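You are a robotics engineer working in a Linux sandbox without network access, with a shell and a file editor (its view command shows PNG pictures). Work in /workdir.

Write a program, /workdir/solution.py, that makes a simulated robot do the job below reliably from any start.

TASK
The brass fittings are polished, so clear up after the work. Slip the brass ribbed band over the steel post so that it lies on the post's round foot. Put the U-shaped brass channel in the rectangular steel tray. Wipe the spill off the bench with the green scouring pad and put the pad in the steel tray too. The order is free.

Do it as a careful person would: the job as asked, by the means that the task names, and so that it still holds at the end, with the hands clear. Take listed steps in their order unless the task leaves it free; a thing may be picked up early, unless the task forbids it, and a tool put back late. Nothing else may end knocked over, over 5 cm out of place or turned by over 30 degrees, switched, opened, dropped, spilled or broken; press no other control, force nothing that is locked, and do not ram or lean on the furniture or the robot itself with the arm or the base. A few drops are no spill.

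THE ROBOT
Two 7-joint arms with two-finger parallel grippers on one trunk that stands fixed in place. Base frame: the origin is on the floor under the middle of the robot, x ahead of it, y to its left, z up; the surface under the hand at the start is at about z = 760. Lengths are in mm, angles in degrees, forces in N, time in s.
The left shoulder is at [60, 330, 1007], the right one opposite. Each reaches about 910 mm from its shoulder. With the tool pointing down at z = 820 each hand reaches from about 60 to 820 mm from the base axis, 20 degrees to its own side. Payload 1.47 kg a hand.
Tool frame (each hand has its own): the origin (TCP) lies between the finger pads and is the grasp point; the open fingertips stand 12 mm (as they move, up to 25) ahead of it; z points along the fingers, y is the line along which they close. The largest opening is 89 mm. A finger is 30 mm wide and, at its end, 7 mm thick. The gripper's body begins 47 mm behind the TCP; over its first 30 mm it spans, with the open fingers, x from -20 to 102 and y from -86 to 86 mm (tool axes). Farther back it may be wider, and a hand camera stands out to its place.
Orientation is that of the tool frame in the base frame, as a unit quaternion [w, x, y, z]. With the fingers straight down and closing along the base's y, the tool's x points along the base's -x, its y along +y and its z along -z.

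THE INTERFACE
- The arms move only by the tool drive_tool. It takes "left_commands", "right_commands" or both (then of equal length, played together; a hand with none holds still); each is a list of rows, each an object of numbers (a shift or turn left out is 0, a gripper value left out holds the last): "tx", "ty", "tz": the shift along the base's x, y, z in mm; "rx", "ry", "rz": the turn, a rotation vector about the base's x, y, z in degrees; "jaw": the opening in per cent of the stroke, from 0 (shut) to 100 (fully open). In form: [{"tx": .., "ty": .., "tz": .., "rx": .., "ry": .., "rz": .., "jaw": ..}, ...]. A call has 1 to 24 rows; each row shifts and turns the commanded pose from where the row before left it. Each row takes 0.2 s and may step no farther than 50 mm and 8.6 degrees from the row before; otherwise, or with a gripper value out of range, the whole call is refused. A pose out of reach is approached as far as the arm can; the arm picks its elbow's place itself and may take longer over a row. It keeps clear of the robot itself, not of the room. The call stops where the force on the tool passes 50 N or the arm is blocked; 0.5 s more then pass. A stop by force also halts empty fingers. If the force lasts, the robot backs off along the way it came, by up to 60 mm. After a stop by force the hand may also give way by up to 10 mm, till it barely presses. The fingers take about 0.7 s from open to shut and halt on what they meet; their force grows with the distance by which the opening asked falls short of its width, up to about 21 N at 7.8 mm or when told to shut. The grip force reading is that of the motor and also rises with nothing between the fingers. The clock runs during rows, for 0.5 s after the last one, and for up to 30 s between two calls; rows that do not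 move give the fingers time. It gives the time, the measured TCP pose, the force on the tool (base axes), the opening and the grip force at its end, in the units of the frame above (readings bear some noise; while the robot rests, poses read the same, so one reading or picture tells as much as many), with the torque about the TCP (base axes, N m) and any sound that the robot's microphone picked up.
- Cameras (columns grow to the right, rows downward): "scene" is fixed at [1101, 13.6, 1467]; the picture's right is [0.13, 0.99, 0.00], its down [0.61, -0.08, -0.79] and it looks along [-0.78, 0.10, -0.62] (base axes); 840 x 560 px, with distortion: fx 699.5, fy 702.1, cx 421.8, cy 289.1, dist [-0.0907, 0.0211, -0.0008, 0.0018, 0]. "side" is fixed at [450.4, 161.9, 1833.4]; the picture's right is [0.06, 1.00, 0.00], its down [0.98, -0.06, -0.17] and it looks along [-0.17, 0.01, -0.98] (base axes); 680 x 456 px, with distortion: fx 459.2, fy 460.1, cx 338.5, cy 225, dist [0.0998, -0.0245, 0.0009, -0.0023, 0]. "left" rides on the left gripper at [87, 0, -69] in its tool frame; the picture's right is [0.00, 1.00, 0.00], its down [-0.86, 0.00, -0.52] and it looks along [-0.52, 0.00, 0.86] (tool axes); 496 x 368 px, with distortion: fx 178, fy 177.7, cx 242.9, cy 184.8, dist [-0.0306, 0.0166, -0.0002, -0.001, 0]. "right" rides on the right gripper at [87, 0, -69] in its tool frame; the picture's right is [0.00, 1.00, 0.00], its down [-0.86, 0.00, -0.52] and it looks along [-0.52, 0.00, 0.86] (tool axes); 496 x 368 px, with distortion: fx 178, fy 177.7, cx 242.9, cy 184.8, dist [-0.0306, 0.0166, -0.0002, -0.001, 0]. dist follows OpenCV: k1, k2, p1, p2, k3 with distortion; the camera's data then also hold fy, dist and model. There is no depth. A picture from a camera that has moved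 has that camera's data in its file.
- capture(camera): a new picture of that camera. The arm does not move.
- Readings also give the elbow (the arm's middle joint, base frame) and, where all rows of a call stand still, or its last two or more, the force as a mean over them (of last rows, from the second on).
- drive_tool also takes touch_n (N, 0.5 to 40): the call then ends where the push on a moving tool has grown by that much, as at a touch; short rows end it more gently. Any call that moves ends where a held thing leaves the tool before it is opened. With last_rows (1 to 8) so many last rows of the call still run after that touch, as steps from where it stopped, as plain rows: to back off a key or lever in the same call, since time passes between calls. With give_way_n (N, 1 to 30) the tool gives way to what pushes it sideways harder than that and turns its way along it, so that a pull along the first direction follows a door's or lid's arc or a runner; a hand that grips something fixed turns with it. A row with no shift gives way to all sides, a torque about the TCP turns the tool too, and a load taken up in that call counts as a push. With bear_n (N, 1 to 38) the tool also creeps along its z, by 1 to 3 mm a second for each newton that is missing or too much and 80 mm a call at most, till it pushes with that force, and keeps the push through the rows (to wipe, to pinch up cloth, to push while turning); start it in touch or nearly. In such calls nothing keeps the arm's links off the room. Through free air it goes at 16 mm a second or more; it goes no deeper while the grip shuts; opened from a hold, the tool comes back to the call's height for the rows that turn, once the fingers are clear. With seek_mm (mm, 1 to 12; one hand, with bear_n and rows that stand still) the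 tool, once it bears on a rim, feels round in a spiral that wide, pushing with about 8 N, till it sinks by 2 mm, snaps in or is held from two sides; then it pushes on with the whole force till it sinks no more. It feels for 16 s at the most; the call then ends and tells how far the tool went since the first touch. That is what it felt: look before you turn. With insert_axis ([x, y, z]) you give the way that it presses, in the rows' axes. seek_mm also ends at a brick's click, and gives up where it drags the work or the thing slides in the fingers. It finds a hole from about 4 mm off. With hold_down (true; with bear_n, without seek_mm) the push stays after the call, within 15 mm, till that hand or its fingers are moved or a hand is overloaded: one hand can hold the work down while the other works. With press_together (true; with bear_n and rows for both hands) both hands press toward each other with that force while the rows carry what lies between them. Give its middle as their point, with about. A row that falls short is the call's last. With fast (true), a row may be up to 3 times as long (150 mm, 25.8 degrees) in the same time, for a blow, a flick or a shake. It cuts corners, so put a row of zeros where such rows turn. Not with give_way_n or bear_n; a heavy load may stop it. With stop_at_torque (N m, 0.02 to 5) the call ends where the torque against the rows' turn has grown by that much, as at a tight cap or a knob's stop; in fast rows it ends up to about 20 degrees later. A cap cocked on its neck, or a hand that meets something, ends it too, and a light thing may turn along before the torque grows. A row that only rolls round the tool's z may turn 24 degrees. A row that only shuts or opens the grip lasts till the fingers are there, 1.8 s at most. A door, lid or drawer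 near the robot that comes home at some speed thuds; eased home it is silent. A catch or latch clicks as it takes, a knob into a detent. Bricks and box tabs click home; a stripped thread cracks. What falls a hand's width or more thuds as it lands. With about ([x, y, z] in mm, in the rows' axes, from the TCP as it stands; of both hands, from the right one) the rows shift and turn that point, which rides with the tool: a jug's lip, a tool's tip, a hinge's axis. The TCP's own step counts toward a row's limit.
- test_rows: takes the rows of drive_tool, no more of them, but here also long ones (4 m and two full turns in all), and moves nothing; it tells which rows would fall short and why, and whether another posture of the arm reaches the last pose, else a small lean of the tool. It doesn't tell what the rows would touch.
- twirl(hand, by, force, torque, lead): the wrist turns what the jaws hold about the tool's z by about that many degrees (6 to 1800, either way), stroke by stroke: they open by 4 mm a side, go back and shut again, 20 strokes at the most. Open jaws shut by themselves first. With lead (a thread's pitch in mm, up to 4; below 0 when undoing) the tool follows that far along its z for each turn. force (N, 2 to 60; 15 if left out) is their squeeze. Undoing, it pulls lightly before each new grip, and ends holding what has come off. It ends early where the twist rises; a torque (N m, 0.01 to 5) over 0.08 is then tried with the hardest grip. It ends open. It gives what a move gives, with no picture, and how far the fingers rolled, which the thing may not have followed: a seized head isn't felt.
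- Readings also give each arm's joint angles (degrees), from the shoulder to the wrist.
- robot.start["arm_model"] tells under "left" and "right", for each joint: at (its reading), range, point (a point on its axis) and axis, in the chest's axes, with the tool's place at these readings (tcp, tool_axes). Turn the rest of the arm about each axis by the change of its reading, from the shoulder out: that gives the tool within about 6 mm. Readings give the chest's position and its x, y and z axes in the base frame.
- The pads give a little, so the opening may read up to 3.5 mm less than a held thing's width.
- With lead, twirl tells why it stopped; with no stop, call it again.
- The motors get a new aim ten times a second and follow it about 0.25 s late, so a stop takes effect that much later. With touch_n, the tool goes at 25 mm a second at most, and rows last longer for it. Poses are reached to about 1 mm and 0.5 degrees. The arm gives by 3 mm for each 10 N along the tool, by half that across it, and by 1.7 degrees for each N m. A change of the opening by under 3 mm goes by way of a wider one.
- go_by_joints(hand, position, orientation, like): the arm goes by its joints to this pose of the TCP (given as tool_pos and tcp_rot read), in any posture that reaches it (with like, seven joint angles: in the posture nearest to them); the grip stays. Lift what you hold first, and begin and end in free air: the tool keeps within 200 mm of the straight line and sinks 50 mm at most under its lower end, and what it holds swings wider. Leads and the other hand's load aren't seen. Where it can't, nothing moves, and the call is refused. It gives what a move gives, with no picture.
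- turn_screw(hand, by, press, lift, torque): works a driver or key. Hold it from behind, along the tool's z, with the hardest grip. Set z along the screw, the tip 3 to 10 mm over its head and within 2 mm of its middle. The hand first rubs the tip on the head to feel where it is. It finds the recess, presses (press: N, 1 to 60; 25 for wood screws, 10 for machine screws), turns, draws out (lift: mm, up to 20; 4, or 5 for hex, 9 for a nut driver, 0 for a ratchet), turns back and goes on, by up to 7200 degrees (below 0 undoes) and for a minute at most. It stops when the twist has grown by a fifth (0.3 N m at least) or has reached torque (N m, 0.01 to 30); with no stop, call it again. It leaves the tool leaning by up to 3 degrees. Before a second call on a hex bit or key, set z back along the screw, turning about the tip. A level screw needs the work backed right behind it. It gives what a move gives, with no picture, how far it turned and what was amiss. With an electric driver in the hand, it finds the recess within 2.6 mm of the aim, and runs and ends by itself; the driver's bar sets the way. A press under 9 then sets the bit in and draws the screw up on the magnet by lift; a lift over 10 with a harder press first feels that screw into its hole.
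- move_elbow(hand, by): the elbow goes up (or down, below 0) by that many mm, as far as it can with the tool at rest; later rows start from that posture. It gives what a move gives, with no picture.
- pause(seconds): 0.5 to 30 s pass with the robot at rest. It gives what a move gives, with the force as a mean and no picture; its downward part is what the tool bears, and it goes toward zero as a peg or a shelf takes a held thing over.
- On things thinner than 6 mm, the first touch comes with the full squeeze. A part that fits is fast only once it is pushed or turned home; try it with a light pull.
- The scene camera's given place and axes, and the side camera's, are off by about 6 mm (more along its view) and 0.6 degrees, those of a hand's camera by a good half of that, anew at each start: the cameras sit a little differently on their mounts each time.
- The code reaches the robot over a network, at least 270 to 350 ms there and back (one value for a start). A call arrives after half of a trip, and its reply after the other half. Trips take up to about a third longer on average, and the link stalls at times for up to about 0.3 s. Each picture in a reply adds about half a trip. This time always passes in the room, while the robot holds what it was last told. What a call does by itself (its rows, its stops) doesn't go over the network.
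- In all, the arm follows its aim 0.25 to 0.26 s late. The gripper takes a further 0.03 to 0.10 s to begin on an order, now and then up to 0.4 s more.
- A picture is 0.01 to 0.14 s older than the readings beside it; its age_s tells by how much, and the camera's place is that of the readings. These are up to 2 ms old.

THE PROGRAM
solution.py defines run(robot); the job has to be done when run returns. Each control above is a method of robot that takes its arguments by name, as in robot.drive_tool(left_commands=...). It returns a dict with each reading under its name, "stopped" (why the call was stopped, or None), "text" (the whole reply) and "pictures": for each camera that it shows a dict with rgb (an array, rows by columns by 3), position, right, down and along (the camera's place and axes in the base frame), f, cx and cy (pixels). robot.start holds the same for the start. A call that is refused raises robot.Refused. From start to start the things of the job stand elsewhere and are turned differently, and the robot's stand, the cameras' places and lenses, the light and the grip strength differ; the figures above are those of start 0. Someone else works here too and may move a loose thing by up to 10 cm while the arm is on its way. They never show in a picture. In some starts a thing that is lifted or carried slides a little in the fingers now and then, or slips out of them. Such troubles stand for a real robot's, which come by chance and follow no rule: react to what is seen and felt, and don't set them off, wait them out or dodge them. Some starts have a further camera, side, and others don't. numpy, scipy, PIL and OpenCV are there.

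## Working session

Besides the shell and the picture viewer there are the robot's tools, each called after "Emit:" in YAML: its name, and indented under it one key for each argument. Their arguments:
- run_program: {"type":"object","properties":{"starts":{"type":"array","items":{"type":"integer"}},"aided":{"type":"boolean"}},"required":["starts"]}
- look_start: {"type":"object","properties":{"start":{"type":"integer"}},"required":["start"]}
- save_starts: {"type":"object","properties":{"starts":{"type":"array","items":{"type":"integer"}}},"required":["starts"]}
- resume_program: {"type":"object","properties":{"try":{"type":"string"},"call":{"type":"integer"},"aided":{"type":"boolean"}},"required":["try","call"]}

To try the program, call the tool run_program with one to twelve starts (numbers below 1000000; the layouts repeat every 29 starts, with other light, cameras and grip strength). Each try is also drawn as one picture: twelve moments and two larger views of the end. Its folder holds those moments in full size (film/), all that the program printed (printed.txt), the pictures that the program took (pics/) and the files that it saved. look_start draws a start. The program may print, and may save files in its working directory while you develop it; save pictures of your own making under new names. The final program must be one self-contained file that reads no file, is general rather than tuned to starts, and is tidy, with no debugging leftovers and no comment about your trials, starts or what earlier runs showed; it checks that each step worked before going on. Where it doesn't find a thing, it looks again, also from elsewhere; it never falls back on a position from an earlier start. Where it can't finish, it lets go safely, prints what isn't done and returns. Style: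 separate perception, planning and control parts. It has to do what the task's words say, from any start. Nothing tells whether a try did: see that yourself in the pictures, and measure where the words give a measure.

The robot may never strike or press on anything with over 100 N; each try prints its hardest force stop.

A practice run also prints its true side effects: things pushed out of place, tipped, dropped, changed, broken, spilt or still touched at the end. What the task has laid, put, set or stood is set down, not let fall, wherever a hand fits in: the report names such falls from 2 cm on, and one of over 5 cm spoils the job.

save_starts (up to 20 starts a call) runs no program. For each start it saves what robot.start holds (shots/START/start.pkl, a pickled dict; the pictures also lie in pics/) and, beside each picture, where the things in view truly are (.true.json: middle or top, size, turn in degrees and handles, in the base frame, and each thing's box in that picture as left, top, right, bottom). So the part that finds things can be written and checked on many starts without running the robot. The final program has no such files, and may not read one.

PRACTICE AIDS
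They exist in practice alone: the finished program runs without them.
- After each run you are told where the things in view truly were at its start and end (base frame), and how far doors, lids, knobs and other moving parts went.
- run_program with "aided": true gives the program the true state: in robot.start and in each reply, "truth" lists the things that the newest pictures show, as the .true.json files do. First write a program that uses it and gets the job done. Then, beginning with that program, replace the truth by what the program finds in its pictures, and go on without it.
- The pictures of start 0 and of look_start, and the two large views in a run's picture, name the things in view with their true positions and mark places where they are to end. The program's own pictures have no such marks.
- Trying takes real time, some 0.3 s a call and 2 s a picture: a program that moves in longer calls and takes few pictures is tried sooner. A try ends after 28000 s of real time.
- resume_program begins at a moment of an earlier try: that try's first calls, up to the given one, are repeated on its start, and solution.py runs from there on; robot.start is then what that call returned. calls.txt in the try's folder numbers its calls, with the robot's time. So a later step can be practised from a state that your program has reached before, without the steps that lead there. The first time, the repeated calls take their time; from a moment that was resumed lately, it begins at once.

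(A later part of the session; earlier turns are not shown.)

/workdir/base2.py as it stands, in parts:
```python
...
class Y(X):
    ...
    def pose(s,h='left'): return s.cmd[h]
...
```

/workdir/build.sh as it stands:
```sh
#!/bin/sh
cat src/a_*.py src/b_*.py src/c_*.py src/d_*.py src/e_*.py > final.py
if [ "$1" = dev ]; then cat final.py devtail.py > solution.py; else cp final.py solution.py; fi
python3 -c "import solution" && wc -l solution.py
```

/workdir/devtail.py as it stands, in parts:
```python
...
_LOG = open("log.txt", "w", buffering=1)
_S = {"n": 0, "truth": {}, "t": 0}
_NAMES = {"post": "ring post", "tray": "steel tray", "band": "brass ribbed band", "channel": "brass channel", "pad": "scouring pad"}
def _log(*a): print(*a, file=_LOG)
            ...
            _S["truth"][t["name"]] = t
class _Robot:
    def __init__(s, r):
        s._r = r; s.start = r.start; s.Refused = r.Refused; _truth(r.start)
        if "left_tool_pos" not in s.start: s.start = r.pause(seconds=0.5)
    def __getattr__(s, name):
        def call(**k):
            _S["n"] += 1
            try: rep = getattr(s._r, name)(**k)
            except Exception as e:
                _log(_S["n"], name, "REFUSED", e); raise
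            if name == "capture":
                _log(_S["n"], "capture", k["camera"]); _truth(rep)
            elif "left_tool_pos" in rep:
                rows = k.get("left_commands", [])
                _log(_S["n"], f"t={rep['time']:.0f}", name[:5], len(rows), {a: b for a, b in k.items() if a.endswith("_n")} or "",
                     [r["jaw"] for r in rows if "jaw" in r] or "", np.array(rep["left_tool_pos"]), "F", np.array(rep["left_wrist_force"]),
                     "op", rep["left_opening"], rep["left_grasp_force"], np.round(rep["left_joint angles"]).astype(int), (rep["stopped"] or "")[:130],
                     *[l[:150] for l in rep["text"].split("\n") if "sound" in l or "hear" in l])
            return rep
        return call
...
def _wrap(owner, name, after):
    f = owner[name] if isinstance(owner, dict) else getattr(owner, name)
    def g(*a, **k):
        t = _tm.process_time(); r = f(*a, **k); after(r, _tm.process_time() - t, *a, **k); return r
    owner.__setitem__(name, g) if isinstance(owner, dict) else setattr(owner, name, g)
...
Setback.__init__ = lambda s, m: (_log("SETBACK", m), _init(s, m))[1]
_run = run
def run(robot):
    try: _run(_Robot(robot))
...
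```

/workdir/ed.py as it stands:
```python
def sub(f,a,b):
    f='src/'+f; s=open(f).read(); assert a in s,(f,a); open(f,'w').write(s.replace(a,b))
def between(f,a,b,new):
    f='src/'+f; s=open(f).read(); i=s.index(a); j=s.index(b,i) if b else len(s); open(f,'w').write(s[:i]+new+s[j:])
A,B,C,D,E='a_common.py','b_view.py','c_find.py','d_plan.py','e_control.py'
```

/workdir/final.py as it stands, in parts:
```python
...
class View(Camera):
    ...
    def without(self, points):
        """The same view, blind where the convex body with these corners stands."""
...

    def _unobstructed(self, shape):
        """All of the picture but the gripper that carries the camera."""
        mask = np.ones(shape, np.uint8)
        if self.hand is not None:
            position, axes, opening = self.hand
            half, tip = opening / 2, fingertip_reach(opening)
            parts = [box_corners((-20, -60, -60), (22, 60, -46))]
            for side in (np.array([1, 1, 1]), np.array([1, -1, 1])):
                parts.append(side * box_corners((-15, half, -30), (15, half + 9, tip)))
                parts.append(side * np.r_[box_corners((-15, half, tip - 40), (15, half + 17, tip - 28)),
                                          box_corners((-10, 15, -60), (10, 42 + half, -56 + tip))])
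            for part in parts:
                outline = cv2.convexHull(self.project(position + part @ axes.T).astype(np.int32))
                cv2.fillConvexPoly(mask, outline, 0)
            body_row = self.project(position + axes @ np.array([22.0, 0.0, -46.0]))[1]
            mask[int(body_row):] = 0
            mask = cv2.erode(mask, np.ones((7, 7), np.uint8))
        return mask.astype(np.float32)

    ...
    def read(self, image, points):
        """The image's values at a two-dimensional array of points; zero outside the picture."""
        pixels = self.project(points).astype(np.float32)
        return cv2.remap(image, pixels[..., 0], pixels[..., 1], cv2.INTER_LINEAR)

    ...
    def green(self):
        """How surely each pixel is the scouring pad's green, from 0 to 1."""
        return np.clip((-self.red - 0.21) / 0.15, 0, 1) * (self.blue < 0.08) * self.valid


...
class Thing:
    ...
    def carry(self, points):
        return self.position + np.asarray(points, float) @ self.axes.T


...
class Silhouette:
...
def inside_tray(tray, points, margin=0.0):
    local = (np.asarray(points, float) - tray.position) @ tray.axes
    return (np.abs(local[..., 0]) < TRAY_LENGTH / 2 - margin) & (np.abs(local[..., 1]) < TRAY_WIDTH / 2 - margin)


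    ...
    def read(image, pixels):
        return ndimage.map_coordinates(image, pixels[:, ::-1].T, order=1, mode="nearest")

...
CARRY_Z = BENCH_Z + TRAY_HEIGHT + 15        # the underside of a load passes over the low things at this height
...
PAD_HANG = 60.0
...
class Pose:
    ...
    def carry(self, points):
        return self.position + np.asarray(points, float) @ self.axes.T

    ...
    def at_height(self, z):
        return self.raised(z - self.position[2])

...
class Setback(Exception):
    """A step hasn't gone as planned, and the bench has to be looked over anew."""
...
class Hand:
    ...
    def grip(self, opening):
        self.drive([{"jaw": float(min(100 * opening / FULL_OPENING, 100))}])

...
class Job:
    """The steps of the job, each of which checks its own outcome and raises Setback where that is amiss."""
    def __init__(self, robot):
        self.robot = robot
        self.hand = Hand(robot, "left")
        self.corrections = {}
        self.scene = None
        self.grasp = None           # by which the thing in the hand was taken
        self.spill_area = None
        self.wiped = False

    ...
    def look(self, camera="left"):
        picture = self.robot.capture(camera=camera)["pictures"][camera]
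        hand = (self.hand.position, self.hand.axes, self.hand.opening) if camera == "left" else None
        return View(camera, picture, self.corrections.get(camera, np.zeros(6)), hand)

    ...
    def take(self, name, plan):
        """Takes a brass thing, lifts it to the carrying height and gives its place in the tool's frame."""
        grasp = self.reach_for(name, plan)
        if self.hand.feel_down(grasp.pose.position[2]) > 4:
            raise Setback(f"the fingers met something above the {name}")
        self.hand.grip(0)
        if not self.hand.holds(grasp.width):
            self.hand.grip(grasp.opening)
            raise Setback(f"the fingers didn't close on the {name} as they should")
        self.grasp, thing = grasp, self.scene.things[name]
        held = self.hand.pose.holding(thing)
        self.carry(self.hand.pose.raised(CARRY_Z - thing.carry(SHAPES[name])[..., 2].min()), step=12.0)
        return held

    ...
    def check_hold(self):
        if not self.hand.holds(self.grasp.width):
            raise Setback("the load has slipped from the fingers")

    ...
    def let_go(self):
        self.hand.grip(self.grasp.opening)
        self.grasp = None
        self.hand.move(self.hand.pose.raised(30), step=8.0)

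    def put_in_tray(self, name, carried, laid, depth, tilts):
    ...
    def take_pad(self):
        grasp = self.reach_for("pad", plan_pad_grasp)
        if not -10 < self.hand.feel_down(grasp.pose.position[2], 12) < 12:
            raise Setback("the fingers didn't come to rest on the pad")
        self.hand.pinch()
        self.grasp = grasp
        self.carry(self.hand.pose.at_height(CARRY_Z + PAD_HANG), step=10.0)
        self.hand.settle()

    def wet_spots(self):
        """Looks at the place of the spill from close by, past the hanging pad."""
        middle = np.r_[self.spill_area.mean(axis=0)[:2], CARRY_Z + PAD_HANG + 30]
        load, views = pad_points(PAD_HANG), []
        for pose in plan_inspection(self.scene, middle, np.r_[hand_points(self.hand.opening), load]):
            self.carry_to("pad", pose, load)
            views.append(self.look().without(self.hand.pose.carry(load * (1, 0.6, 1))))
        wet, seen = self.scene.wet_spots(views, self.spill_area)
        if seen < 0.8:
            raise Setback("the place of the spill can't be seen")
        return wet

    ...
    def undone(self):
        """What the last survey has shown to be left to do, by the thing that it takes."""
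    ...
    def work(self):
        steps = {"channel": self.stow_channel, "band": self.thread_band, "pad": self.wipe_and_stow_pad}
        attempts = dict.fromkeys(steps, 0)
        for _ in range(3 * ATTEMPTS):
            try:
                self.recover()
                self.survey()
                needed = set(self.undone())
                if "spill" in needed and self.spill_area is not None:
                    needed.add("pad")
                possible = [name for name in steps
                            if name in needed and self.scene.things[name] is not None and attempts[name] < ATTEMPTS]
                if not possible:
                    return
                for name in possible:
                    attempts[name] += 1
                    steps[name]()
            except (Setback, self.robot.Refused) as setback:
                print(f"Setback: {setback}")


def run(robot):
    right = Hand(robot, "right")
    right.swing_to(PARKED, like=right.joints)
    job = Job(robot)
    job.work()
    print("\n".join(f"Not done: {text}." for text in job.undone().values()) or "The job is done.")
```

View /workdir/viz/a.png

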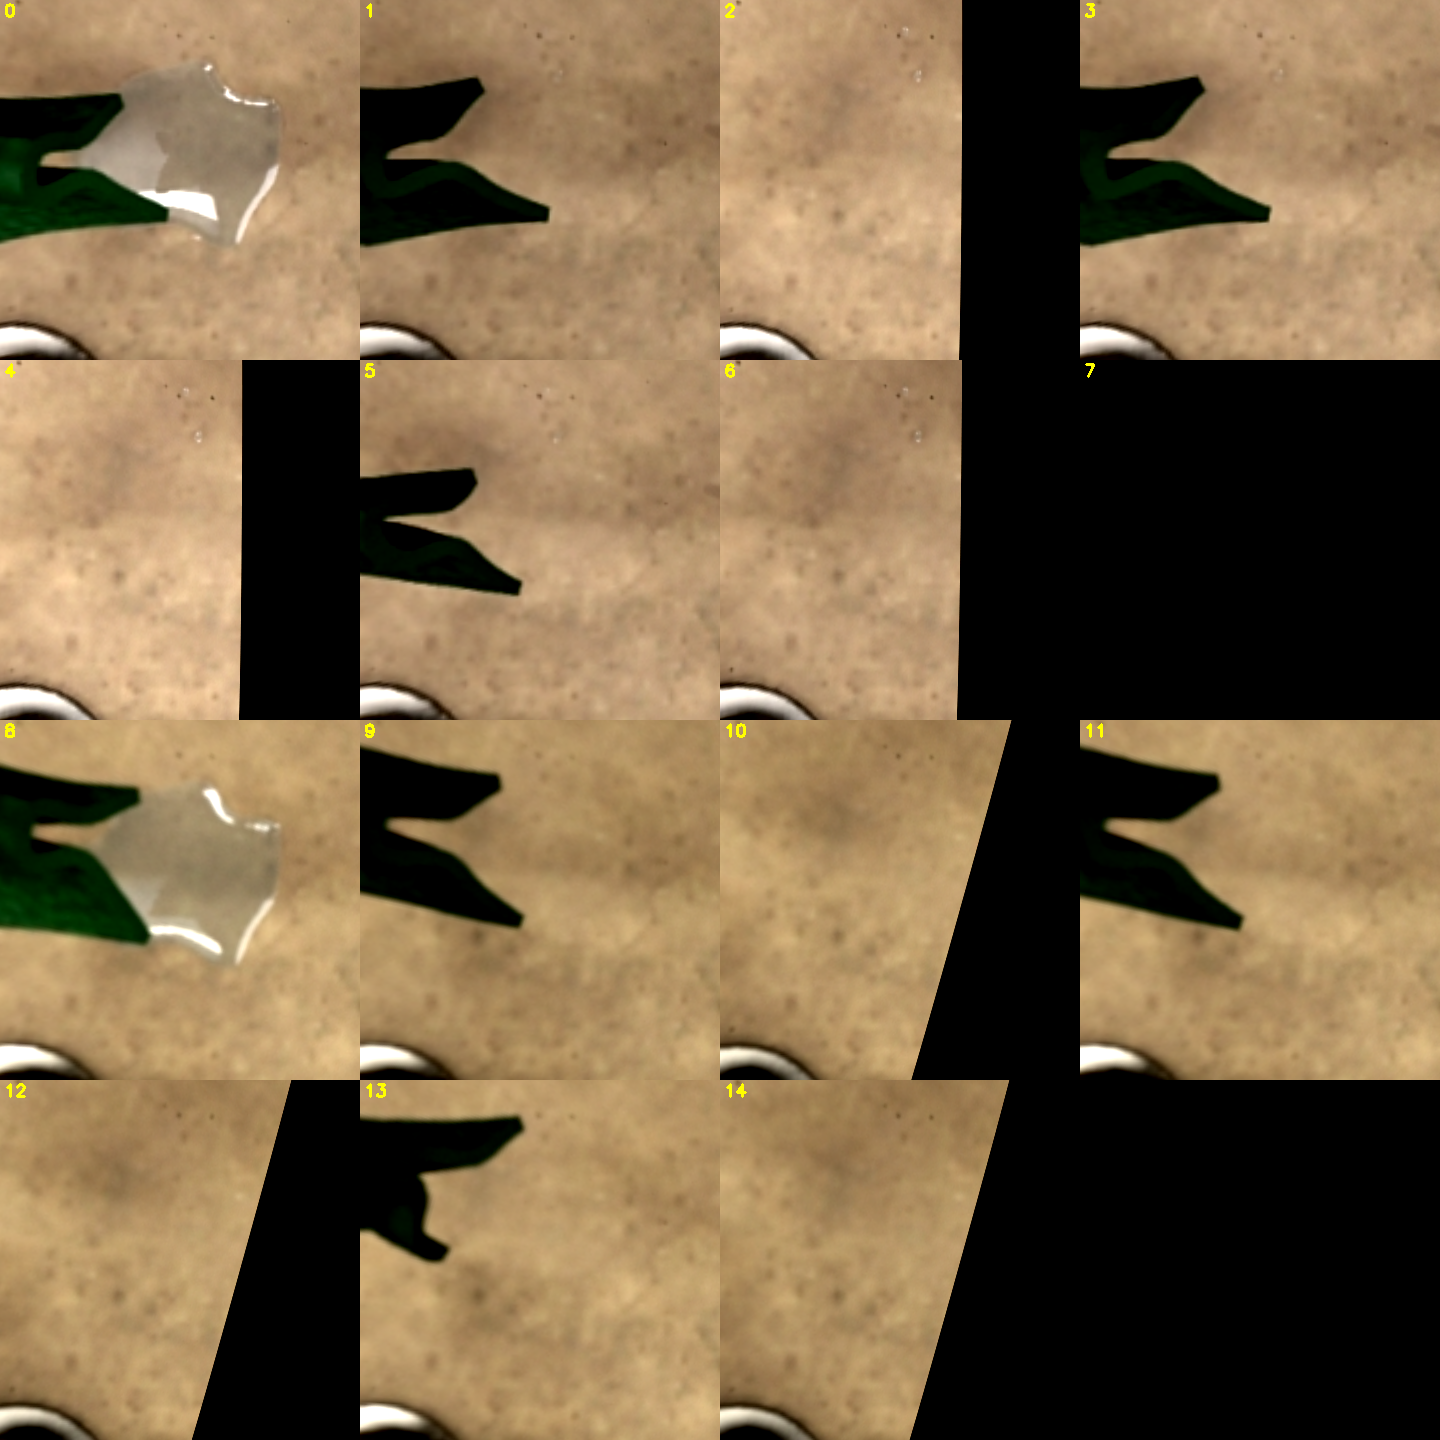

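```bash
cd /workdir && python3 - <<'EOF'
from ed import *
sub(B,'''    def _unobstructed(self, shape):''','''    def without_pad(self):
        """The same view, blind on and right beside the pad, which is nearly black where it is wet."""
        view = copy.copy(self)
        view.valid = self.valid * ~ndimage.binary_dilation((self.green() > 0.3) | (self.light < -0.9), iterations=4)
        return view

    def _unobstructed(self, shape):''')
sub(E,'''self.look().without(self.hand.pose.carry(load * (1, 0.6, 1))))''','''self.look().without_pad())''')
sub(E,'''        self.spill_area = None
''','''        self.holding = None         # its name
        self.fallen = set()         # things that have slipped from the fingers and not been set down since
        self.spill_area = None
''')
sub(E,'''        self.grasp, thing = grasp, self.scene.things[name]''','''        self.grasp, self.holding, thing = grasp, name, self.scene.things[name]''')
sub(E,'''        self.grasp = grasp
        self.carry(self.hand.pose.at_height(CARRY_Z + PAD_HANG), step=10.0)''','''        self.grasp, self.holding = grasp, "pad"
        self.carry(self.hand.pose.at_height(CARRY_Z + PAD_HANG), step=10.0)''')
sub(E,'''            raise Setback("the load has slipped from the fingers")''','''            self.fallen.add(self.holding)
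            raise Setback(f"the {self.holding} has slipped from the fingers")''')
sub(E,'''        self.hand.grip(self.grasp.opening)
        self.grasp = None
''','''        self.hand.grip(self.grasp.opening)
        self.fallen.discard(self.holding)
        self.grasp = None
''')
sub(E,'''needed = set(self.undone())''','''needed = set(self.undone()) | self.fallen''')
s=open('devtail.py').read()
s=s.replace('''            _S["n"] += 1
            try: rep''','''            _S["n"] += 1
            if name == "drive_tool" and "left_commands" in k:
                rep = _fuzz(s._r, k)
                if rep is not None: return rep
            try: rep''')
s=s.replace('class _Robot:','''_S["job"] = None; _S["rows"] = 0
def _fuzz(r, k):
    job = _S["job"]
    if not _DROP or job is None or job.grasp is None or job.holding != _DROP[0]: return None
    rows = k["left_commands"]; p = job.hand.position
    for i, row_ in enumerate(rows):
        p = p + [row_.get(a, 0) for a in ("tx", "ty", "tz")]
        if _DROP[1](p, job):
            r.drive_tool(**{**k, "left_commands": rows[:i + 1]})
            extra = _DROP[2] if len(_DROP) > 2 else []
            r.drive_tool(left_commands=extra + [{}, {"jaw": 100}])
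            rep = dict(r.drive_tool(left_commands=[{"jaw": 0}, {"jaw": 0}] if job.holding != "band" else [{"jaw": 100}]))
            rep["stopped"] = "the held thing left the tool"; rep["left_grasp_force"] = 0.0
            _log("DROPPED", _DROP[0], p); _DROP.clear()
            return rep
class _Robot:''')
s=s.replace('_run = run\n','''_wrap(Job, "__init__", lambda r, t, job, *a: _S.update(job=job))
_run = run
''')
s=s.replace('def run(robot):\n','def run(robot):\n    _DROP[:] = _scenario(robot)\n')
s=s.replace('_S = {"n": 0','_DROP = []\n_S = {"n": 0')
open('devtail.py','w').write(s)
open('build.sh','w').write('''#!/bin/sh
cat src/a_*.py src/b_*.py src/c_*.py src/d_*.py src/e_*.py > final.py
if [ "$1" = dev ]; then cat final.py devtail.py ${2:-sc_none.py} > solution.py; else cp final.py solution.py; fi
python3 -c "import solution" && wc -l solution.py
''')
open('sc_none.py','w').write('def _scenario(robot): return []\n')
open('sc_a.py','w').write('''def _scenario(robot):
    return ["channel", lambda p, job: bool(inside_tray(job.scene.tray, p, 62)), [{"tz": 30}]]
''')
EOF
./build.sh dev sc_a.py
```

```text
1516 solution.py
```

Emit:
run_program:
  starts: [13]
  aided: true

```text
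start 13: the program ran to its end; ended at 385 s after 177 calls; force stops 0; side effects: brass channel was dropped, not set down; brass channel was let fall 7 cm into its place; picture: runs/010_start13/film.png
truly, at the start (base frame, mm): brass ribbed band middle [481.0, 548.0, 775.0], turned -23.0 degrees; ring post top [500.0, 90.0, 766.0], turned -90.0 degrees; brass channel middle [456.0, 281.0, 780.0], turned -167.0 degrees; steel tray middle [398.0, -182.0, 780.0], turned 143.0 degrees; scouring pad middle [620.0, 419.0, 765.0]; steel tray top [398.0, -182.0, 764.0], turned 53.0 degrees; ring post middle [500.0, 90.0, 843.0], turned -90.0 degrees; rusty plate middle [646.0, 68.0, 761.0], turned -90.0 degrees; stone chip middle [648.0, 315.0, 767.0], turned -33.0 degrees; angle iron middle [649.0, 241.0, 777.0], turned 171.0 degrees; stone chip middle [660.0, 280.0, 768.0], turned -59.0 degrees; stone chip middle [668.0, 332.0, 764.0], turned -17.0 degrees; stone chip middle [658.0, 394.0, 763.0], turned -125.0 degrees; scrap plate middle [646.0, 158.0, 761.0], turned -90.0 degrees; stone chip middle [695.0, 309.0, 763.0], turned 16.0 degrees; stone chip middle [659.0, 458.0, 765.0], turned -161.0 degrees
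truly, at the end (base frame, mm): brass ribbed band middle [501.0, 93.0, 781.0], turned -33.0 degrees; ring post top [500.0, 90.0, 766.0], turned -90.0 degrees; brass channel middle [354.0, -144.0, 784.0], turned 142.0 degrees; steel tray middle [398.0, -182.0, 780.0], turned 143.0 degrees; scouring pad middle [444.0, -220.0, 771.0]; steel tray top [398.0, -182.0, 764.0], turned 53.0 degrees; stone chip middle [658.0, 394.0, 763.0], turned -126.0 degrees; stone chip middle [659.0, 460.0, 764.0], turned -168.0 degrees; stone chip middle [648.0, 315.0, 767.0], turned -33.0 degrees; stone chip middle [668.0, 332.0, 764.0], turned -17.0 degrees; stone chip middle [660.0, 280.0, 768.0], turned -59.0 degrees; stone chip middle [701.0, 358.0, 763.0], turned -40.0 degrees; stone chip middle [715.0, 415.0, 762.0], turned -72.0 degrees; stone chip middle [695.0, 309.0, 763.0], turned 16.0 degrees; angle iron middle [649.0, 241.0, 777.0], turned 171.0 degrees; stone chip middle [717.0, 329.0, 763.0], turned -1.0 degrees
Setback: the channel has slipped from the fingers
The job is done.
```

```bash
cd /workdir && grep -n -A62 "DROPPED" runs/010_start13/log.txt | cut -c1-190
```

```text
48:DROPPED channel [ 352.9 -143.1  836.3]
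49-SETBACK the channel has slipped from the fingers
50-30 t=86 drive 6   [ 355.5 -142.8 1063.4] F [ 0.5 -0.8  1.8] op 0.0 18.4 [ 32  19  33  80 -10  84  27] 
51-31 t=88 drive 1  [100.0] [ 355.2 -142.8 1062.4] F [ 0.1 -0.1  0.8] op 88.8 0.1 [ 32  19  33  80 -10  84  27] 
52-32 t=91 go_by 0   [ 480.   520.7 1060.3] F [-0.3 -0.4 -0.3] op 88.8 0.1 [-13  -4 -11 106  -1  78 136] 
53-33 capture left
54-      TRUTH brass channel [354.0, -142.0, 784.0] 146.0
55-34 t=95 drive 12   [ 450.1  329.5 1009.6] F [-0.1 -0.5 -0.3] op 88.8 0.1 [  2 -17  -2 127   0  70  91] 
56-35 capture left
57-36 t=99 drive 12   [ 453.  -120.8 1061.8] F [ 0.7  0.3 -0.6] op 88.8 0.0 [ 33  28  24  66 -11  88  85] 
58-37 capture left
59-38 t=102 drive 9   [ 500.   200.  1032.4] F [ 0.7 -0.1  0.2] op 88.8 0.1 [  4  -4  12 110   1  73   6] 
60-39 capture left
61-40 t=105 drive 6   [ 480.2  420.2 1009.2] F [-0.4  0.9  0.3] op 88.8 0.0 [ -8  -9  -4 120   0  69 -12] 
62-41 capture left
63-42 capture scene
64-   find post [500.9  90.7 766. ] yaw 0 up 1.00 s=0.70 ERR [  0.9   0.7 -77. ] -90 [1.4s]
65-   find tray [ 401.2 -178.6  764. ] yaw 143 up 1.00 s=0.59 ERR [  3.2   3.4 -16. ] -0 [6.4s]
66-   find band [481.6 548.  775. ] yaw 0 up 1.00 s=0.95 ERR [0.6 0.  0. ] 23 [1.3s]
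67-   find channel [ 355.6 -140.5  784. ] yaw 147 up 1.00 s=0.95 ERR [1.6 1.5 0. ] 1 [1.3s]
68-   find_pad [620.8 419.2 763.5] yaw -12 up 1.00 s=0.97 ERR [ 0.8  0.2 -1.5] -12
69-   find pad [620.8 419.2 763.5] yaw -12 up 1.00 s=0.97 ERR [ 0.8  0.2 -1.5] -12 [1.2s]
70-   spill (5725.0, array([367.8, 171. , 760. ])) edge 276.0
71-43 t=123 drive 15   [ 357.8 -142.   988.8] F [-0.6  0.2  0.1] op 88.8 0.1 [ 26  20  38  92 -13  72  98] 
72-44 capture left
73-   find channel [ 354.5 -142.3  784. ] yaw 147 up 1.00 s=0.96 ERR [ 0.5 -0.3  0. ] 1 [0.2s]
74-45 capture scene
75-   find post [501.9  90.  766. ] yaw 0 up 1.00 s=0.69 ERR [  1.9  -0.  -77. ] -90 [0.2s]
76-   plan_channel_grasp [0.1s] Grasp(pose=Pose(([ 354.5, -142.3,  785.5]), yaw=-212.7252617562586, tilt=0), opening=80.0, width=60.0)
77-46 t=126 drive 1  [89.88764044943821] [ 357.4 -142.1  988.7] F [ 0.5  0.5 -0.3] op 79.7 0.1 [ 26  20  38  92 -12  72  98] 
78-47 t=130 drive 11   [ 354.6 -142.3  991.4] F [-1.2 -1.   0.3] op 79.7 0.1 [ 20  22  46  92 -16  73  36] 
79-48 t=132 drive 4   [ 355.9 -143.1  858.4] F [-0.1 -0.1  0.6] op 79.7 0.1 [ 21  30  43 104 -25  56  42] 
80-49 t=133 drive 3   [ 355.7 -143.6  843.5] F [-0.5 -0.2  0.2] op 79.7 0.0 [ 22  32  42 104 -26  54  42] 
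81-50 t=134 drive 2   [ 354.4 -141.8  844. ] F [-0.8  0.   0.3] op 79.7 0.0 [ 21  31  42 105 -26  54  42] 
82-51 capture left
83-   refit channel [ 354.  -142.4  784. ] yaw 147 up 1.00 s=0.98 ERR [ 0.  -0.4  0. ] 1
84-52 t=138 drive 10 {'touch_n': 4.0}  [ 354.  -141.3  793.9] F [-0.4 -0.4  0.2] op 79.7 0.0 [ 24  36  38 106 -30  48  45] 
85-53 t=140 drive 6 {'touch_n': 4.0}  [ 353.9 -140.5  785.7] F [ 0.8 -0.2 -0.7] op 79.7 0.1 [ 24  37  38 107 -30  47  45] 
86-54 t=142 drive 1  [0.0] [ 353.8 -141.   786.2] F [-0.5 -0.7 -0.3] op 60.1 23.6 [ 24  37  38 106 -30  47  45] 
87-55 t=144 drive 5   [ 353.4 -141.5  837.6] F [-0.5 -0.2  0. ] op 60.1 24.4 [ 22  32  41 105 -26  53  42] 
88-   plan_tray_place [0.6s] Pose(([ 353.5, -142.2,  785.5]), yaw=-217.3826399775415, tilt=(0.0))
89-   plan_route [0.0s] [Pose(([ 353.5, -142.2,  836.5]), yaw=-217.3826399775415, tilt=(0.0))]
90-56 t=145 drive 1   [ 352.1 -140.9  836.5] F [-0.2  0.5 -1.1] op 60.1 24.1 [ 20  32  43 106 -27  53  39] 
91-57 capture left
92-      TRUTH brass channel [353.0, -141.0, 834.0] 142.0
93-58 capture scene
94-   find tray [ 400.9 -182.   764. ] yaw 144 up 1.00 s=0.59 ERR [  2.9  -0.  -16. ] 1 [2.9s]
95-59 t=152 drive 9 {'touch_n': 4.0}  [ 353.  -139.2  794.2] F [-0.1 -0.2 -1.4] op 60.1 23.8 [ 22  36  40 107 -31  48  41] 
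96-60 t=153 drive 2   [ 353.8 -142.6  795.2] F [ 0.6  0.1 -1. ] op 60.1 23.3 [ 23  37  40 106 -31  49  41] 
97-61 t=156 drive 14 {'touch_n': 4.0}  [ 353.1 -143.3  786.2] F [ 0.2  0.2 -0.6] op 60.1 23.7 [ 24  38  39 106 -31  48  41] stopped in row 8 (left hand): the force on the tool changed by as 
98-62 t=157 drive 1  [89.88764044943821] [ 353.1 -143.3  786.2] F [ 0.5 -0.4 -0.5] op 80.5 0.1 [ 24  38  39 106 -31  48  41] 
99-63 t=159 drive 4   [ 353.4 -143.4  817.4] F [ 0.2  0.6 -0.7] op 80.5 0.1 [ 22  34  41 106 -29  51  40] 
100-64 t=161 drive 6   [ 352.9 -141.3  992.5] F [0.2 0.6 0.1] op 80.5 0.0 [ 19  21  47  93 -16  73  32] 
101-65 t=162 drive 1   [ 352.8 -141.5  991.9] F [0.  0.5 0. ] op 80.5 0.1 [ 19  21  47  93 -16  73  32] 
102-66 capture left
103-      TRUTH brass channel [354.0, -144.0, 784.0] 142.0
104-   find channel [ 353.9 -142.9  784. ] yaw 143 up 1.00 s=0.96 ERR [-0.1  1.1  0. ] 1 [0.2s]
105-67 t=169 drive 24   [470.3 493.  991.9] F [ 0.  -0.2  0.7] op 80.5 0.1 [-34  -7  12 120   1  66  82] 
106-68 t=170 drive 2   [481.8 548.  991.8] F [ 0.4 -0.3  0.9] op 80.5 0.0 [-37   0  10 113   0  67  90] 
107-69 capture left
108-   find band [481.6 548.3 775. ] yaw 0 up 1.00 s=0.95 ERR [0.6 0.3 0. ] 23 [0.3s]
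109-70 capture scene
110-   find post [501.9  90.7 766. ] yaw 0 up 1.00 s=0.70 ERR [  1.9   0.7 -77. ] -90 [0.1s]
```

```bash
cd /workdir && python3 - <<'EOF'
from ed import *
sub(E,'''        self.fallen = set()         # things that have slipped from the fingers and not been set down since
''','')
sub(E,'''            self.fallen.add(self.holding)
''','')
sub(E,'''        self.fallen.discard(self.holding)
''','')
sub(E,''' | self.fallen''','')
s=open('devtail.py').read()
s=s.replace('_run = run\n','''_ONLY = []
_undone = Job.undone
Job.undone = lambda s: {k: v for k, v in _undone(s).items() if not _ONLY or k in _ONLY}
def _rng(robot): return np.random.default_rng(int(np.asarray(robot.start["pictures"]["scene"]["rgb"]).sum()))
_run = run
''')
open('devtail.py','w').write(s)
open('sc_a.py','w').write('''def _scenario(robot):
    global ATTEMPTS
    ATTEMPTS = 3
    _ONLY[:] = ["channel"]
    d = _rng(robot).uniform(-40, 10)
    return ["channel", lambda p, job: bool(inside_tray(job.scene.tray, p, d))]
''')
EOF
./build.sh dev sc_a.py
```

```text
1521 solution.py
```

Emit:
run_program:
  starts: [14,15,17,18,19,29]
  aided: true

```text
start 14: the program ran to its end; ended at 276 s after 127 calls; force stops 0; side effects: brass channel was let fall 3 cm into its place; picture: runs/011_start14/film.png
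truly, at the start (base frame, mm): brass ribbed band middle [556.0, 479.0, 775.0], turned 85.0 degrees; ring post top [550.0, 90.0, 766.0], turned -90.0 degrees; brass channel middle [530.0, 208.0, 780.0], turned -49.0 degrees; steel tray middle [472.0, -130.0, 780.0], turned 163.0 degrees; scouring pad middle [670.0, 419.0, 765.0]; steel tray top [472.0, -130.0, 764.0], turned 73.0 degrees; ring post middle [550.0, 90.0, 843.0], turned -90.0 degrees; rusty plate middle [696.0, 68.0, 761.0], turned -90.0 degrees; scrap plate middle [696.0, 158.0, 761.0], turned -90.0 degrees; cement flake middle [795.0, 20.0, 762.0], turned 29.0 degrees; angle iron middle [699.0, 241.0, 777.0], turned 171.0 degrees; polish tin middle [700.0, -290.0, 774.0], turned -90.0 degrees
truly, at the end (base frame, mm): brass ribbed band middle [556.0, 479.0, 775.0], turned 85.0 degrees; ring post top [550.0, 90.0, 766.0], turned -90.0 degrees; brass channel middle [422.0, 11.0, 796.0], turned -20.0 degrees; steel tray middle [472.0, -130.0, 780.0], turned 163.0 degrees; scouring pad middle [670.0, 419.0, 765.0]; steel tray top [472.0, -130.0, 764.0], turned 73.0 degrees; stone chip middle [709.0, 458.0, 765.0], turned -161.0 degrees; stone chip middle [698.0, 315.0, 767.0], turned -33.0 degrees; stone chip middle [718.0, 332.0, 764.0], turned -17.0 degrees; stone chip middle [710.0, 280.0, 768.0], turned -59.0 degrees; stone chip middle [751.0, 358.0, 763.0], turned -40.0 degrees; angle iron middle [699.0, 241.0, 777.0], turned 171.0 degrees; stone chip middle [765.0, 415.0, 762.0], turned -72.0 degrees; stone chip middle [745.0, 309.0, 763.0], turned 16.0 degrees; stone chip middle [767.0, 329.0, 763.0], turned -1.0 degrees; stone chip middle [749.0, 277.0, 765.0], turned -80.0 degrees
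Setback: the channel has slipped from the fingers
Setback: the channel doesn't stay in place
Setback: the channel doesn't stay in place
Not done: the channel isn't in the tray.

start 15: the program ran to its end; ended at 311 s after 123 calls; force stops 0; side effects: brass channel was dropped, not set down; brass channel was let fall 25 cm into its place; picture: runs/011_start15/film.png
truly, at the start (base frame, mm): brass ribbed band middle [305.0, 287.0, 775.0], turned 88.0 degrees; ring post top [500.0, 90.0, 766.0], turned -90.0 degrees; brass channel middle [407.0, 489.0, 780.0], turned 32.0 degrees; steel tray middle [413.0, -159.0, 780.0], turned 100.0 degrees; scouring pad middle [620.0, 419.0, 765.0]; steel tray top [413.0, -159.0, 764.0], turned 10.0 degrees; stone chip middle [648.0, 315.0, 767.0], turned -33.0 degrees; ring post middle [500.0, 90.0, 843.0], turned -90.0 degrees; stone chip middle [668.0, 332.0, 764.0], turned -17.0 degrees; stone chip middle [659.0, 458.0, 765.0], turned -161.0 degrees; stone chip middle [660.0, 280.0, 768.0], turned -59.0 degrees; angle iron middle [649.0, 241.0, 777.0], turned 171.0 degrees; stone chip middle [701.0, 358.0, 763.0], turned -40.0 degrees; stone chip middle [695.0, 309.0, 763.0], turned 16.0 degrees; stone chip middle [717.0, 329.0, 763.0], turned -1.0 degrees; stone chip middle [699.0, 277.0, 765.0], turned -80.0 degrees
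truly, at the end (base frame, mm): brass ribbed band middle [305.0, 287.0, 775.0], turned 88.0 degrees; ring post top [500.0, 90.0, 766.0], turned -90.0 degrees; brass channel middle [358.0, 0.0, 780.0], turned -79.0 degrees; steel tray middle [416.0, -167.0, 780.0], turned 101.0 degrees; scouring pad middle [620.0, 419.0, 765.0]; steel tray top [416.0, -167.0, 764.0], turned 11.0 degrees; stone chip middle [659.0, 458.0, 765.0], turned -161.0 degrees; stone chip middle [648.0, 315.0, 767.0], turned -33.0 degrees; stone chip middle [668.0, 332.0, 764.0], turned -17.0 degrees; stone chip middle [660.0, 280.0, 768.0], turned -59.0 degrees; stone chip middle [701.0, 358.0, 763.0], turned -40.0 degrees; stone chip middle [695.0, 309.0, 763.0], turned 16.0 degrees; angle iron middle [649.0, 241.0, 777.0], turned 171.0 degrees; stone chip middle [717.0, 329.0, 763.0], turned -1.0 degrees; stone chip middle [699.0, 277.0, 765.0], turned -80.0 degrees; stone chip middle [617.0, 667.0, 763.0], turned 69.0 degrees
Setback: the channel has slipped from the fingers
Setback: the channel doesn't stay in place
Setback: the channel doesn't stay in place
Not done: the channel isn't in the tray.

start 17: the program ran to its end; ended at 99 s after 42 calls; force stops 0; side effects: none; picture: runs/011_start17/film.png
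truly, at the start (base frame, mm): brass ribbed band middle [505.0, 634.0, 775.0], turned -173.0 degrees; ring post top [550.0, 90.0, 766.0], turned -90.0 degrees; brass channel middle [455.0, 387.0, 780.0], turned -140.0 degrees; steel tray middle [419.0, -120.0, 780.0], turned 78.0 degrees; scouring pad middle [669.0, 419.0, 765.0]; steel tray top [419.0, -120.0, 764.0], turned -12.0 degrees; ring post middle [550.0, 90.0, 843.0], turned -90.0 degrees; rusty plate middle [696.0, 68.0, 761.0], turned -90.0 degrees; stone chip middle [698.0, 316.0, 767.0], turned -33.0 degrees; stone chip middle [709.0, 459.0, 765.0], turned -161.0 degrees
truly, at the end (base frame, mm): brass ribbed band middle [505.0, 634.0, 775.0], turned -173.0 degrees; ring post top [550.0, 90.0, 766.0], turned -90.0 degrees; brass channel middle [405.0, -32.0, 784.0], turned 82.0 degrees; steel tray middle [419.0, -120.0, 780.0], turned 78.0 degrees; scouring pad middle [669.0, 419.0, 765.0]; steel tray top [419.0, -120.0, 764.0], turned -12.0 degrees; stone chip middle [709.0, 459.0, 765.0], turned -161.0 degrees; stone chip middle [698.0, 316.0, 767.0], turned -33.0 degrees; stone chip middle [718.0, 332.0, 764.0], turned -17.0 degrees; stone chip middle [710.0, 280.0, 768.0], turned -59.0 degrees; angle iron middle [699.0, 241.0, 777.0], turned 171.0 degrees; stone chip middle [767.0, 329.0, 763.0], turned -1.0 degrees; stone chip middle [749.0, 277.0, 765.0], turned -80.0 degrees; ring post middle [550.0, 90.0, 843.0], turned -90.0 degrees; stone chip middle [667.0, 667.0, 763.0], turned 69.0 degrees; stone chip middle [784.0, 285.0, 764.0], turned 4.0 degrees
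Setback: the channel has slipped from the fingers
The job is done.

start 18: the program ran to its end; ended at 303 s after 123 calls; force stops 0; side effects: none; picture: runs/011_start18/film.png
truly, at the start (base frame, mm): brass ribbed band middle [440.0, 405.0, 775.0], turned 159.0 degrees; ring post top [550.0, 90.0, 766.0], turned -90.0 degrees; brass channel middle [550.0, 387.0, 780.0], turned 11.0 degrees; steel tray middle [477.0, -156.0, 780.0], turned 66.0 degrees; scouring pad middle [670.0, 419.0, 765.0]; steel tray top [477.0, -156.0, 764.0], turned -24.0 degrees; ring post middle [550.0, 90.0, 843.0], turned -90.0 degrees; rusty plate middle [696.0, 68.0, 761.0], turned -90.0 degrees; polish tin middle [700.0, -290.0, 774.0], turned -90.0 degrees; stone chip middle [698.0, 315.0, 767.0], turned -33.0 degrees; scrap plate middle [696.0, 158.0, 761.0], turned -90.0 degrees; cement flake middle [795.0, 20.0, 762.0], turned 29.0 degrees; angle iron middle [699.0, 241.0, 777.0], turned 171.0 degrees; stone chip middle [710.0, 280.0, 768.0], turned -59.0 degrees
truly, at the end (base frame, mm): brass ribbed band middle [440.0, 405.0, 775.0], turned 159.0 degrees; ring post top [550.0, 90.0, 766.0], turned -90.0 degrees; brass channel middle [416.0, 15.0, 795.0], turned 48.0 degrees; steel tray middle [477.0, -156.0, 780.0], turned 66.0 degrees; scouring pad middle [670.0, 419.0, 765.0]; steel tray top [477.0, -156.0, 764.0], turned -24.0 degrees; stone chip middle [709.0, 458.0, 765.0], turned -161.0 degrees; stone chip middle [698.0, 315.0, 767.0], turned -33.0 degrees; stone chip middle [718.0, 332.0, 764.0], turned -17.0 degrees; stone chip middle [710.0, 280.0, 768.0], turned -59.0 degrees; stone chip middle [751.0, 358.0, 763.0], turned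 -40.0 degrees; angle iron middle [699.0, 241.0, 777.0], turned 171.0 degrees; stone chip middle [765.0, 415.0, 762.0], turned -72.0 degrees; stone chip middle [745.0, 309.0, 763.0], turned 16.0 degrees; stone chip middle [767.0, 329.0, 763.0], turned -1.0 degrees; stone chip middle [749.0, 277.0, 765.0], turned -80.0 degrees
Setback: the channel has slipped from the fingers
Setback: the channel doesn't stay in place
Setback: the channel doesn't stay in place
Not done: the channel isn't in the tray.

start 19: the program ran to its end; ended at 105 s after 43 calls; force stops 0; side effects: brass channel was dropped, not set down; brass channel was let fall 22 cm into its place; picture: runs/011_start19/film.png
truly, at the start (base frame, mm): brass ribbed band middle [491.0, 473.0, 775.0], turned -32.0 degrees; ring post top [500.0, 40.0, 766.0], turned -90.0 degrees; brass channel middle [319.0, 293.0, 780.0], turned -178.0 degrees; steel tray middle [383.0, -210.0, 780.0], turned 116.0 degrees; scouring pad middle [620.0, 369.0, 765.0]; steel tray top [383.0, -210.0, 764.0], turned 26.0 degrees; ring post middle [500.0, 40.0, 843.0], turned -90.0 degrees; rusty plate middle [646.0, 18.0, 761.0], turned -90.0 degrees; stone chip middle [648.0, 265.0, 767.0], turned -33.0 degrees; angle iron middle [649.0, 191.0, 777.0], turned 171.0 degrees; stone chip middle [660.0, 230.0, 768.0], turned -59.0 degrees; stone chip middle [668.0, 282.0, 764.0], turned -17.0 degrees; scrap plate middle [646.0, 108.0, 761.0], turned -90.0 degrees
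truly, at the end (base frame, mm): brass ribbed band middle [491.0, 473.0, 775.0], turned -32.0 degrees; ring post top [500.0, 40.0, 766.0], turned -90.0 degrees; brass channel middle [360.0, -150.0, 794.0], turned 105.0 degrees; steel tray middle [382.0, -207.0, 780.0], turned 117.0 degrees; scouring pad middle [620.0, 369.0, 765.0]; steel tray top [382.0, -207.0, 764.0], turned 27.0 degrees; stone chip middle [659.0, 408.0, 765.0], turned -161.0 degrees; stone chip middle [648.0, 265.0, 767.0], turned -33.0 degrees; stone chip middle [668.0, 282.0, 764.0], turned -17.0 degrees; stone chip middle [617.0, 617.0, 763.0], turned 69.0 degrees; stone chip middle [701.0, 308.0, 763.0], turned -40.0 degrees; stone chip middle [660.0, 230.0, 768.0], turned -59.0 degrees; stone chip middle [641.0, 628.0, 764.0], turned -32.0 degrees; sheet offcut middle [603.0, 652.0, 761.0], turned -90.0 degrees; stone chip middle [695.0, 259.0, 763.0], turned 16.0 degrees; stone chip middle [717.0, 279.0, 763.0], turned -1.0 degrees
Setback: the channel has slipped from the fingers
The job is done.

start 29: the program ran to its end; ended at 314 s after 114 calls; force stops 0; side effects: clean tray was pushed out of place; brass channel is still touched; clean tray is still touched; picture: runs/011_start29/film.png
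truly, at the start (base frame, mm): brass ribbed band middle [399.0, 459.0, 775.0], turned 39.0 degrees; ring post top [500.0, 40.0, 766.0], turned -90.0 degrees; brass channel middle [393.0, 247.0, 780.0], turned 4.0 degrees; steel tray middle [397.0, -144.0, 780.0], turned 14.0 degrees; scouring pad middle [619.0, 369.0, 765.0]; steel tray top [397.0, -144.0, 764.0], turned -76.0 degrees; ring post middle [500.0, 40.0, 843.0], turned -90.0 degrees; rusty plate middle [646.0, 18.0, 761.0], turned -90.0 degrees; scrap plate middle [646.0, 108.0, 761.0], turned -90.0 degrees; angle iron middle [649.0, 191.0, 777.0], turned 171.0 degrees; cement flake middle [776.0, 50.0, 762.0], turned 13.0 degrees; cement flake middle [770.0, 75.0, 761.0], turned 40.0 degrees; stone chip middle [660.0, 230.0, 768.0], turned -59.0 degrees; stone chip middle [648.0, 266.0, 767.0], turned -33.0 degrees; cement flake middle [743.0, 150.0, 762.0], turned -1.0 degrees; cement flake middle [798.0, -4.0, 762.0], turned 48.0 degrees
truly, at the end (base frame, mm): brass ribbed band middle [399.0, 459.0, 775.0], turned 39.0 degrees; ring post top [500.0, 40.0, 766.0], turned -90.0 degrees; brass channel middle [331.0, -123.0, 828.0], turned 14.0 degrees; steel tray middle [385.0, -233.0, 825.0], turned 14.0 degrees; scouring pad middle [619.0, 369.0, 765.0]; steel tray top [385.0, -233.0, 809.0], turned -76.0 degrees; ring post middle [500.0, 40.0, 843.0], turned -90.0 degrees; rusty plate middle [646.0, 18.0, 761.0], turned -90.0 degrees; polish tin middle [650.0, -340.0, 774.0], turned -90.0 degrees; scrap plate middle [646.0, 108.0, 761.0], turned -90.0 degrees; wire brush middle [500.0, -700.0, 780.0], turned 0.0 degrees; angle iron middle [649.0, 191.0, 777.0], turned 171.0 degrees
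Setback: the channel has slipped from the fingers
Setback: the hand was stopped: stopped in row 4 (left hand): the held thing left the tool; the commanded pose is now the measured one
Setback: the hand isn't where it was sent
Setback: the hand isn't where it was sent
Setback: the hand isn't where it was sent
Setback: the hand isn't where it was sent
Setback: the hand isn't where it was sent
Setback: the hand isn't where it was sent
Not done: the channel isn't in the tray.
```

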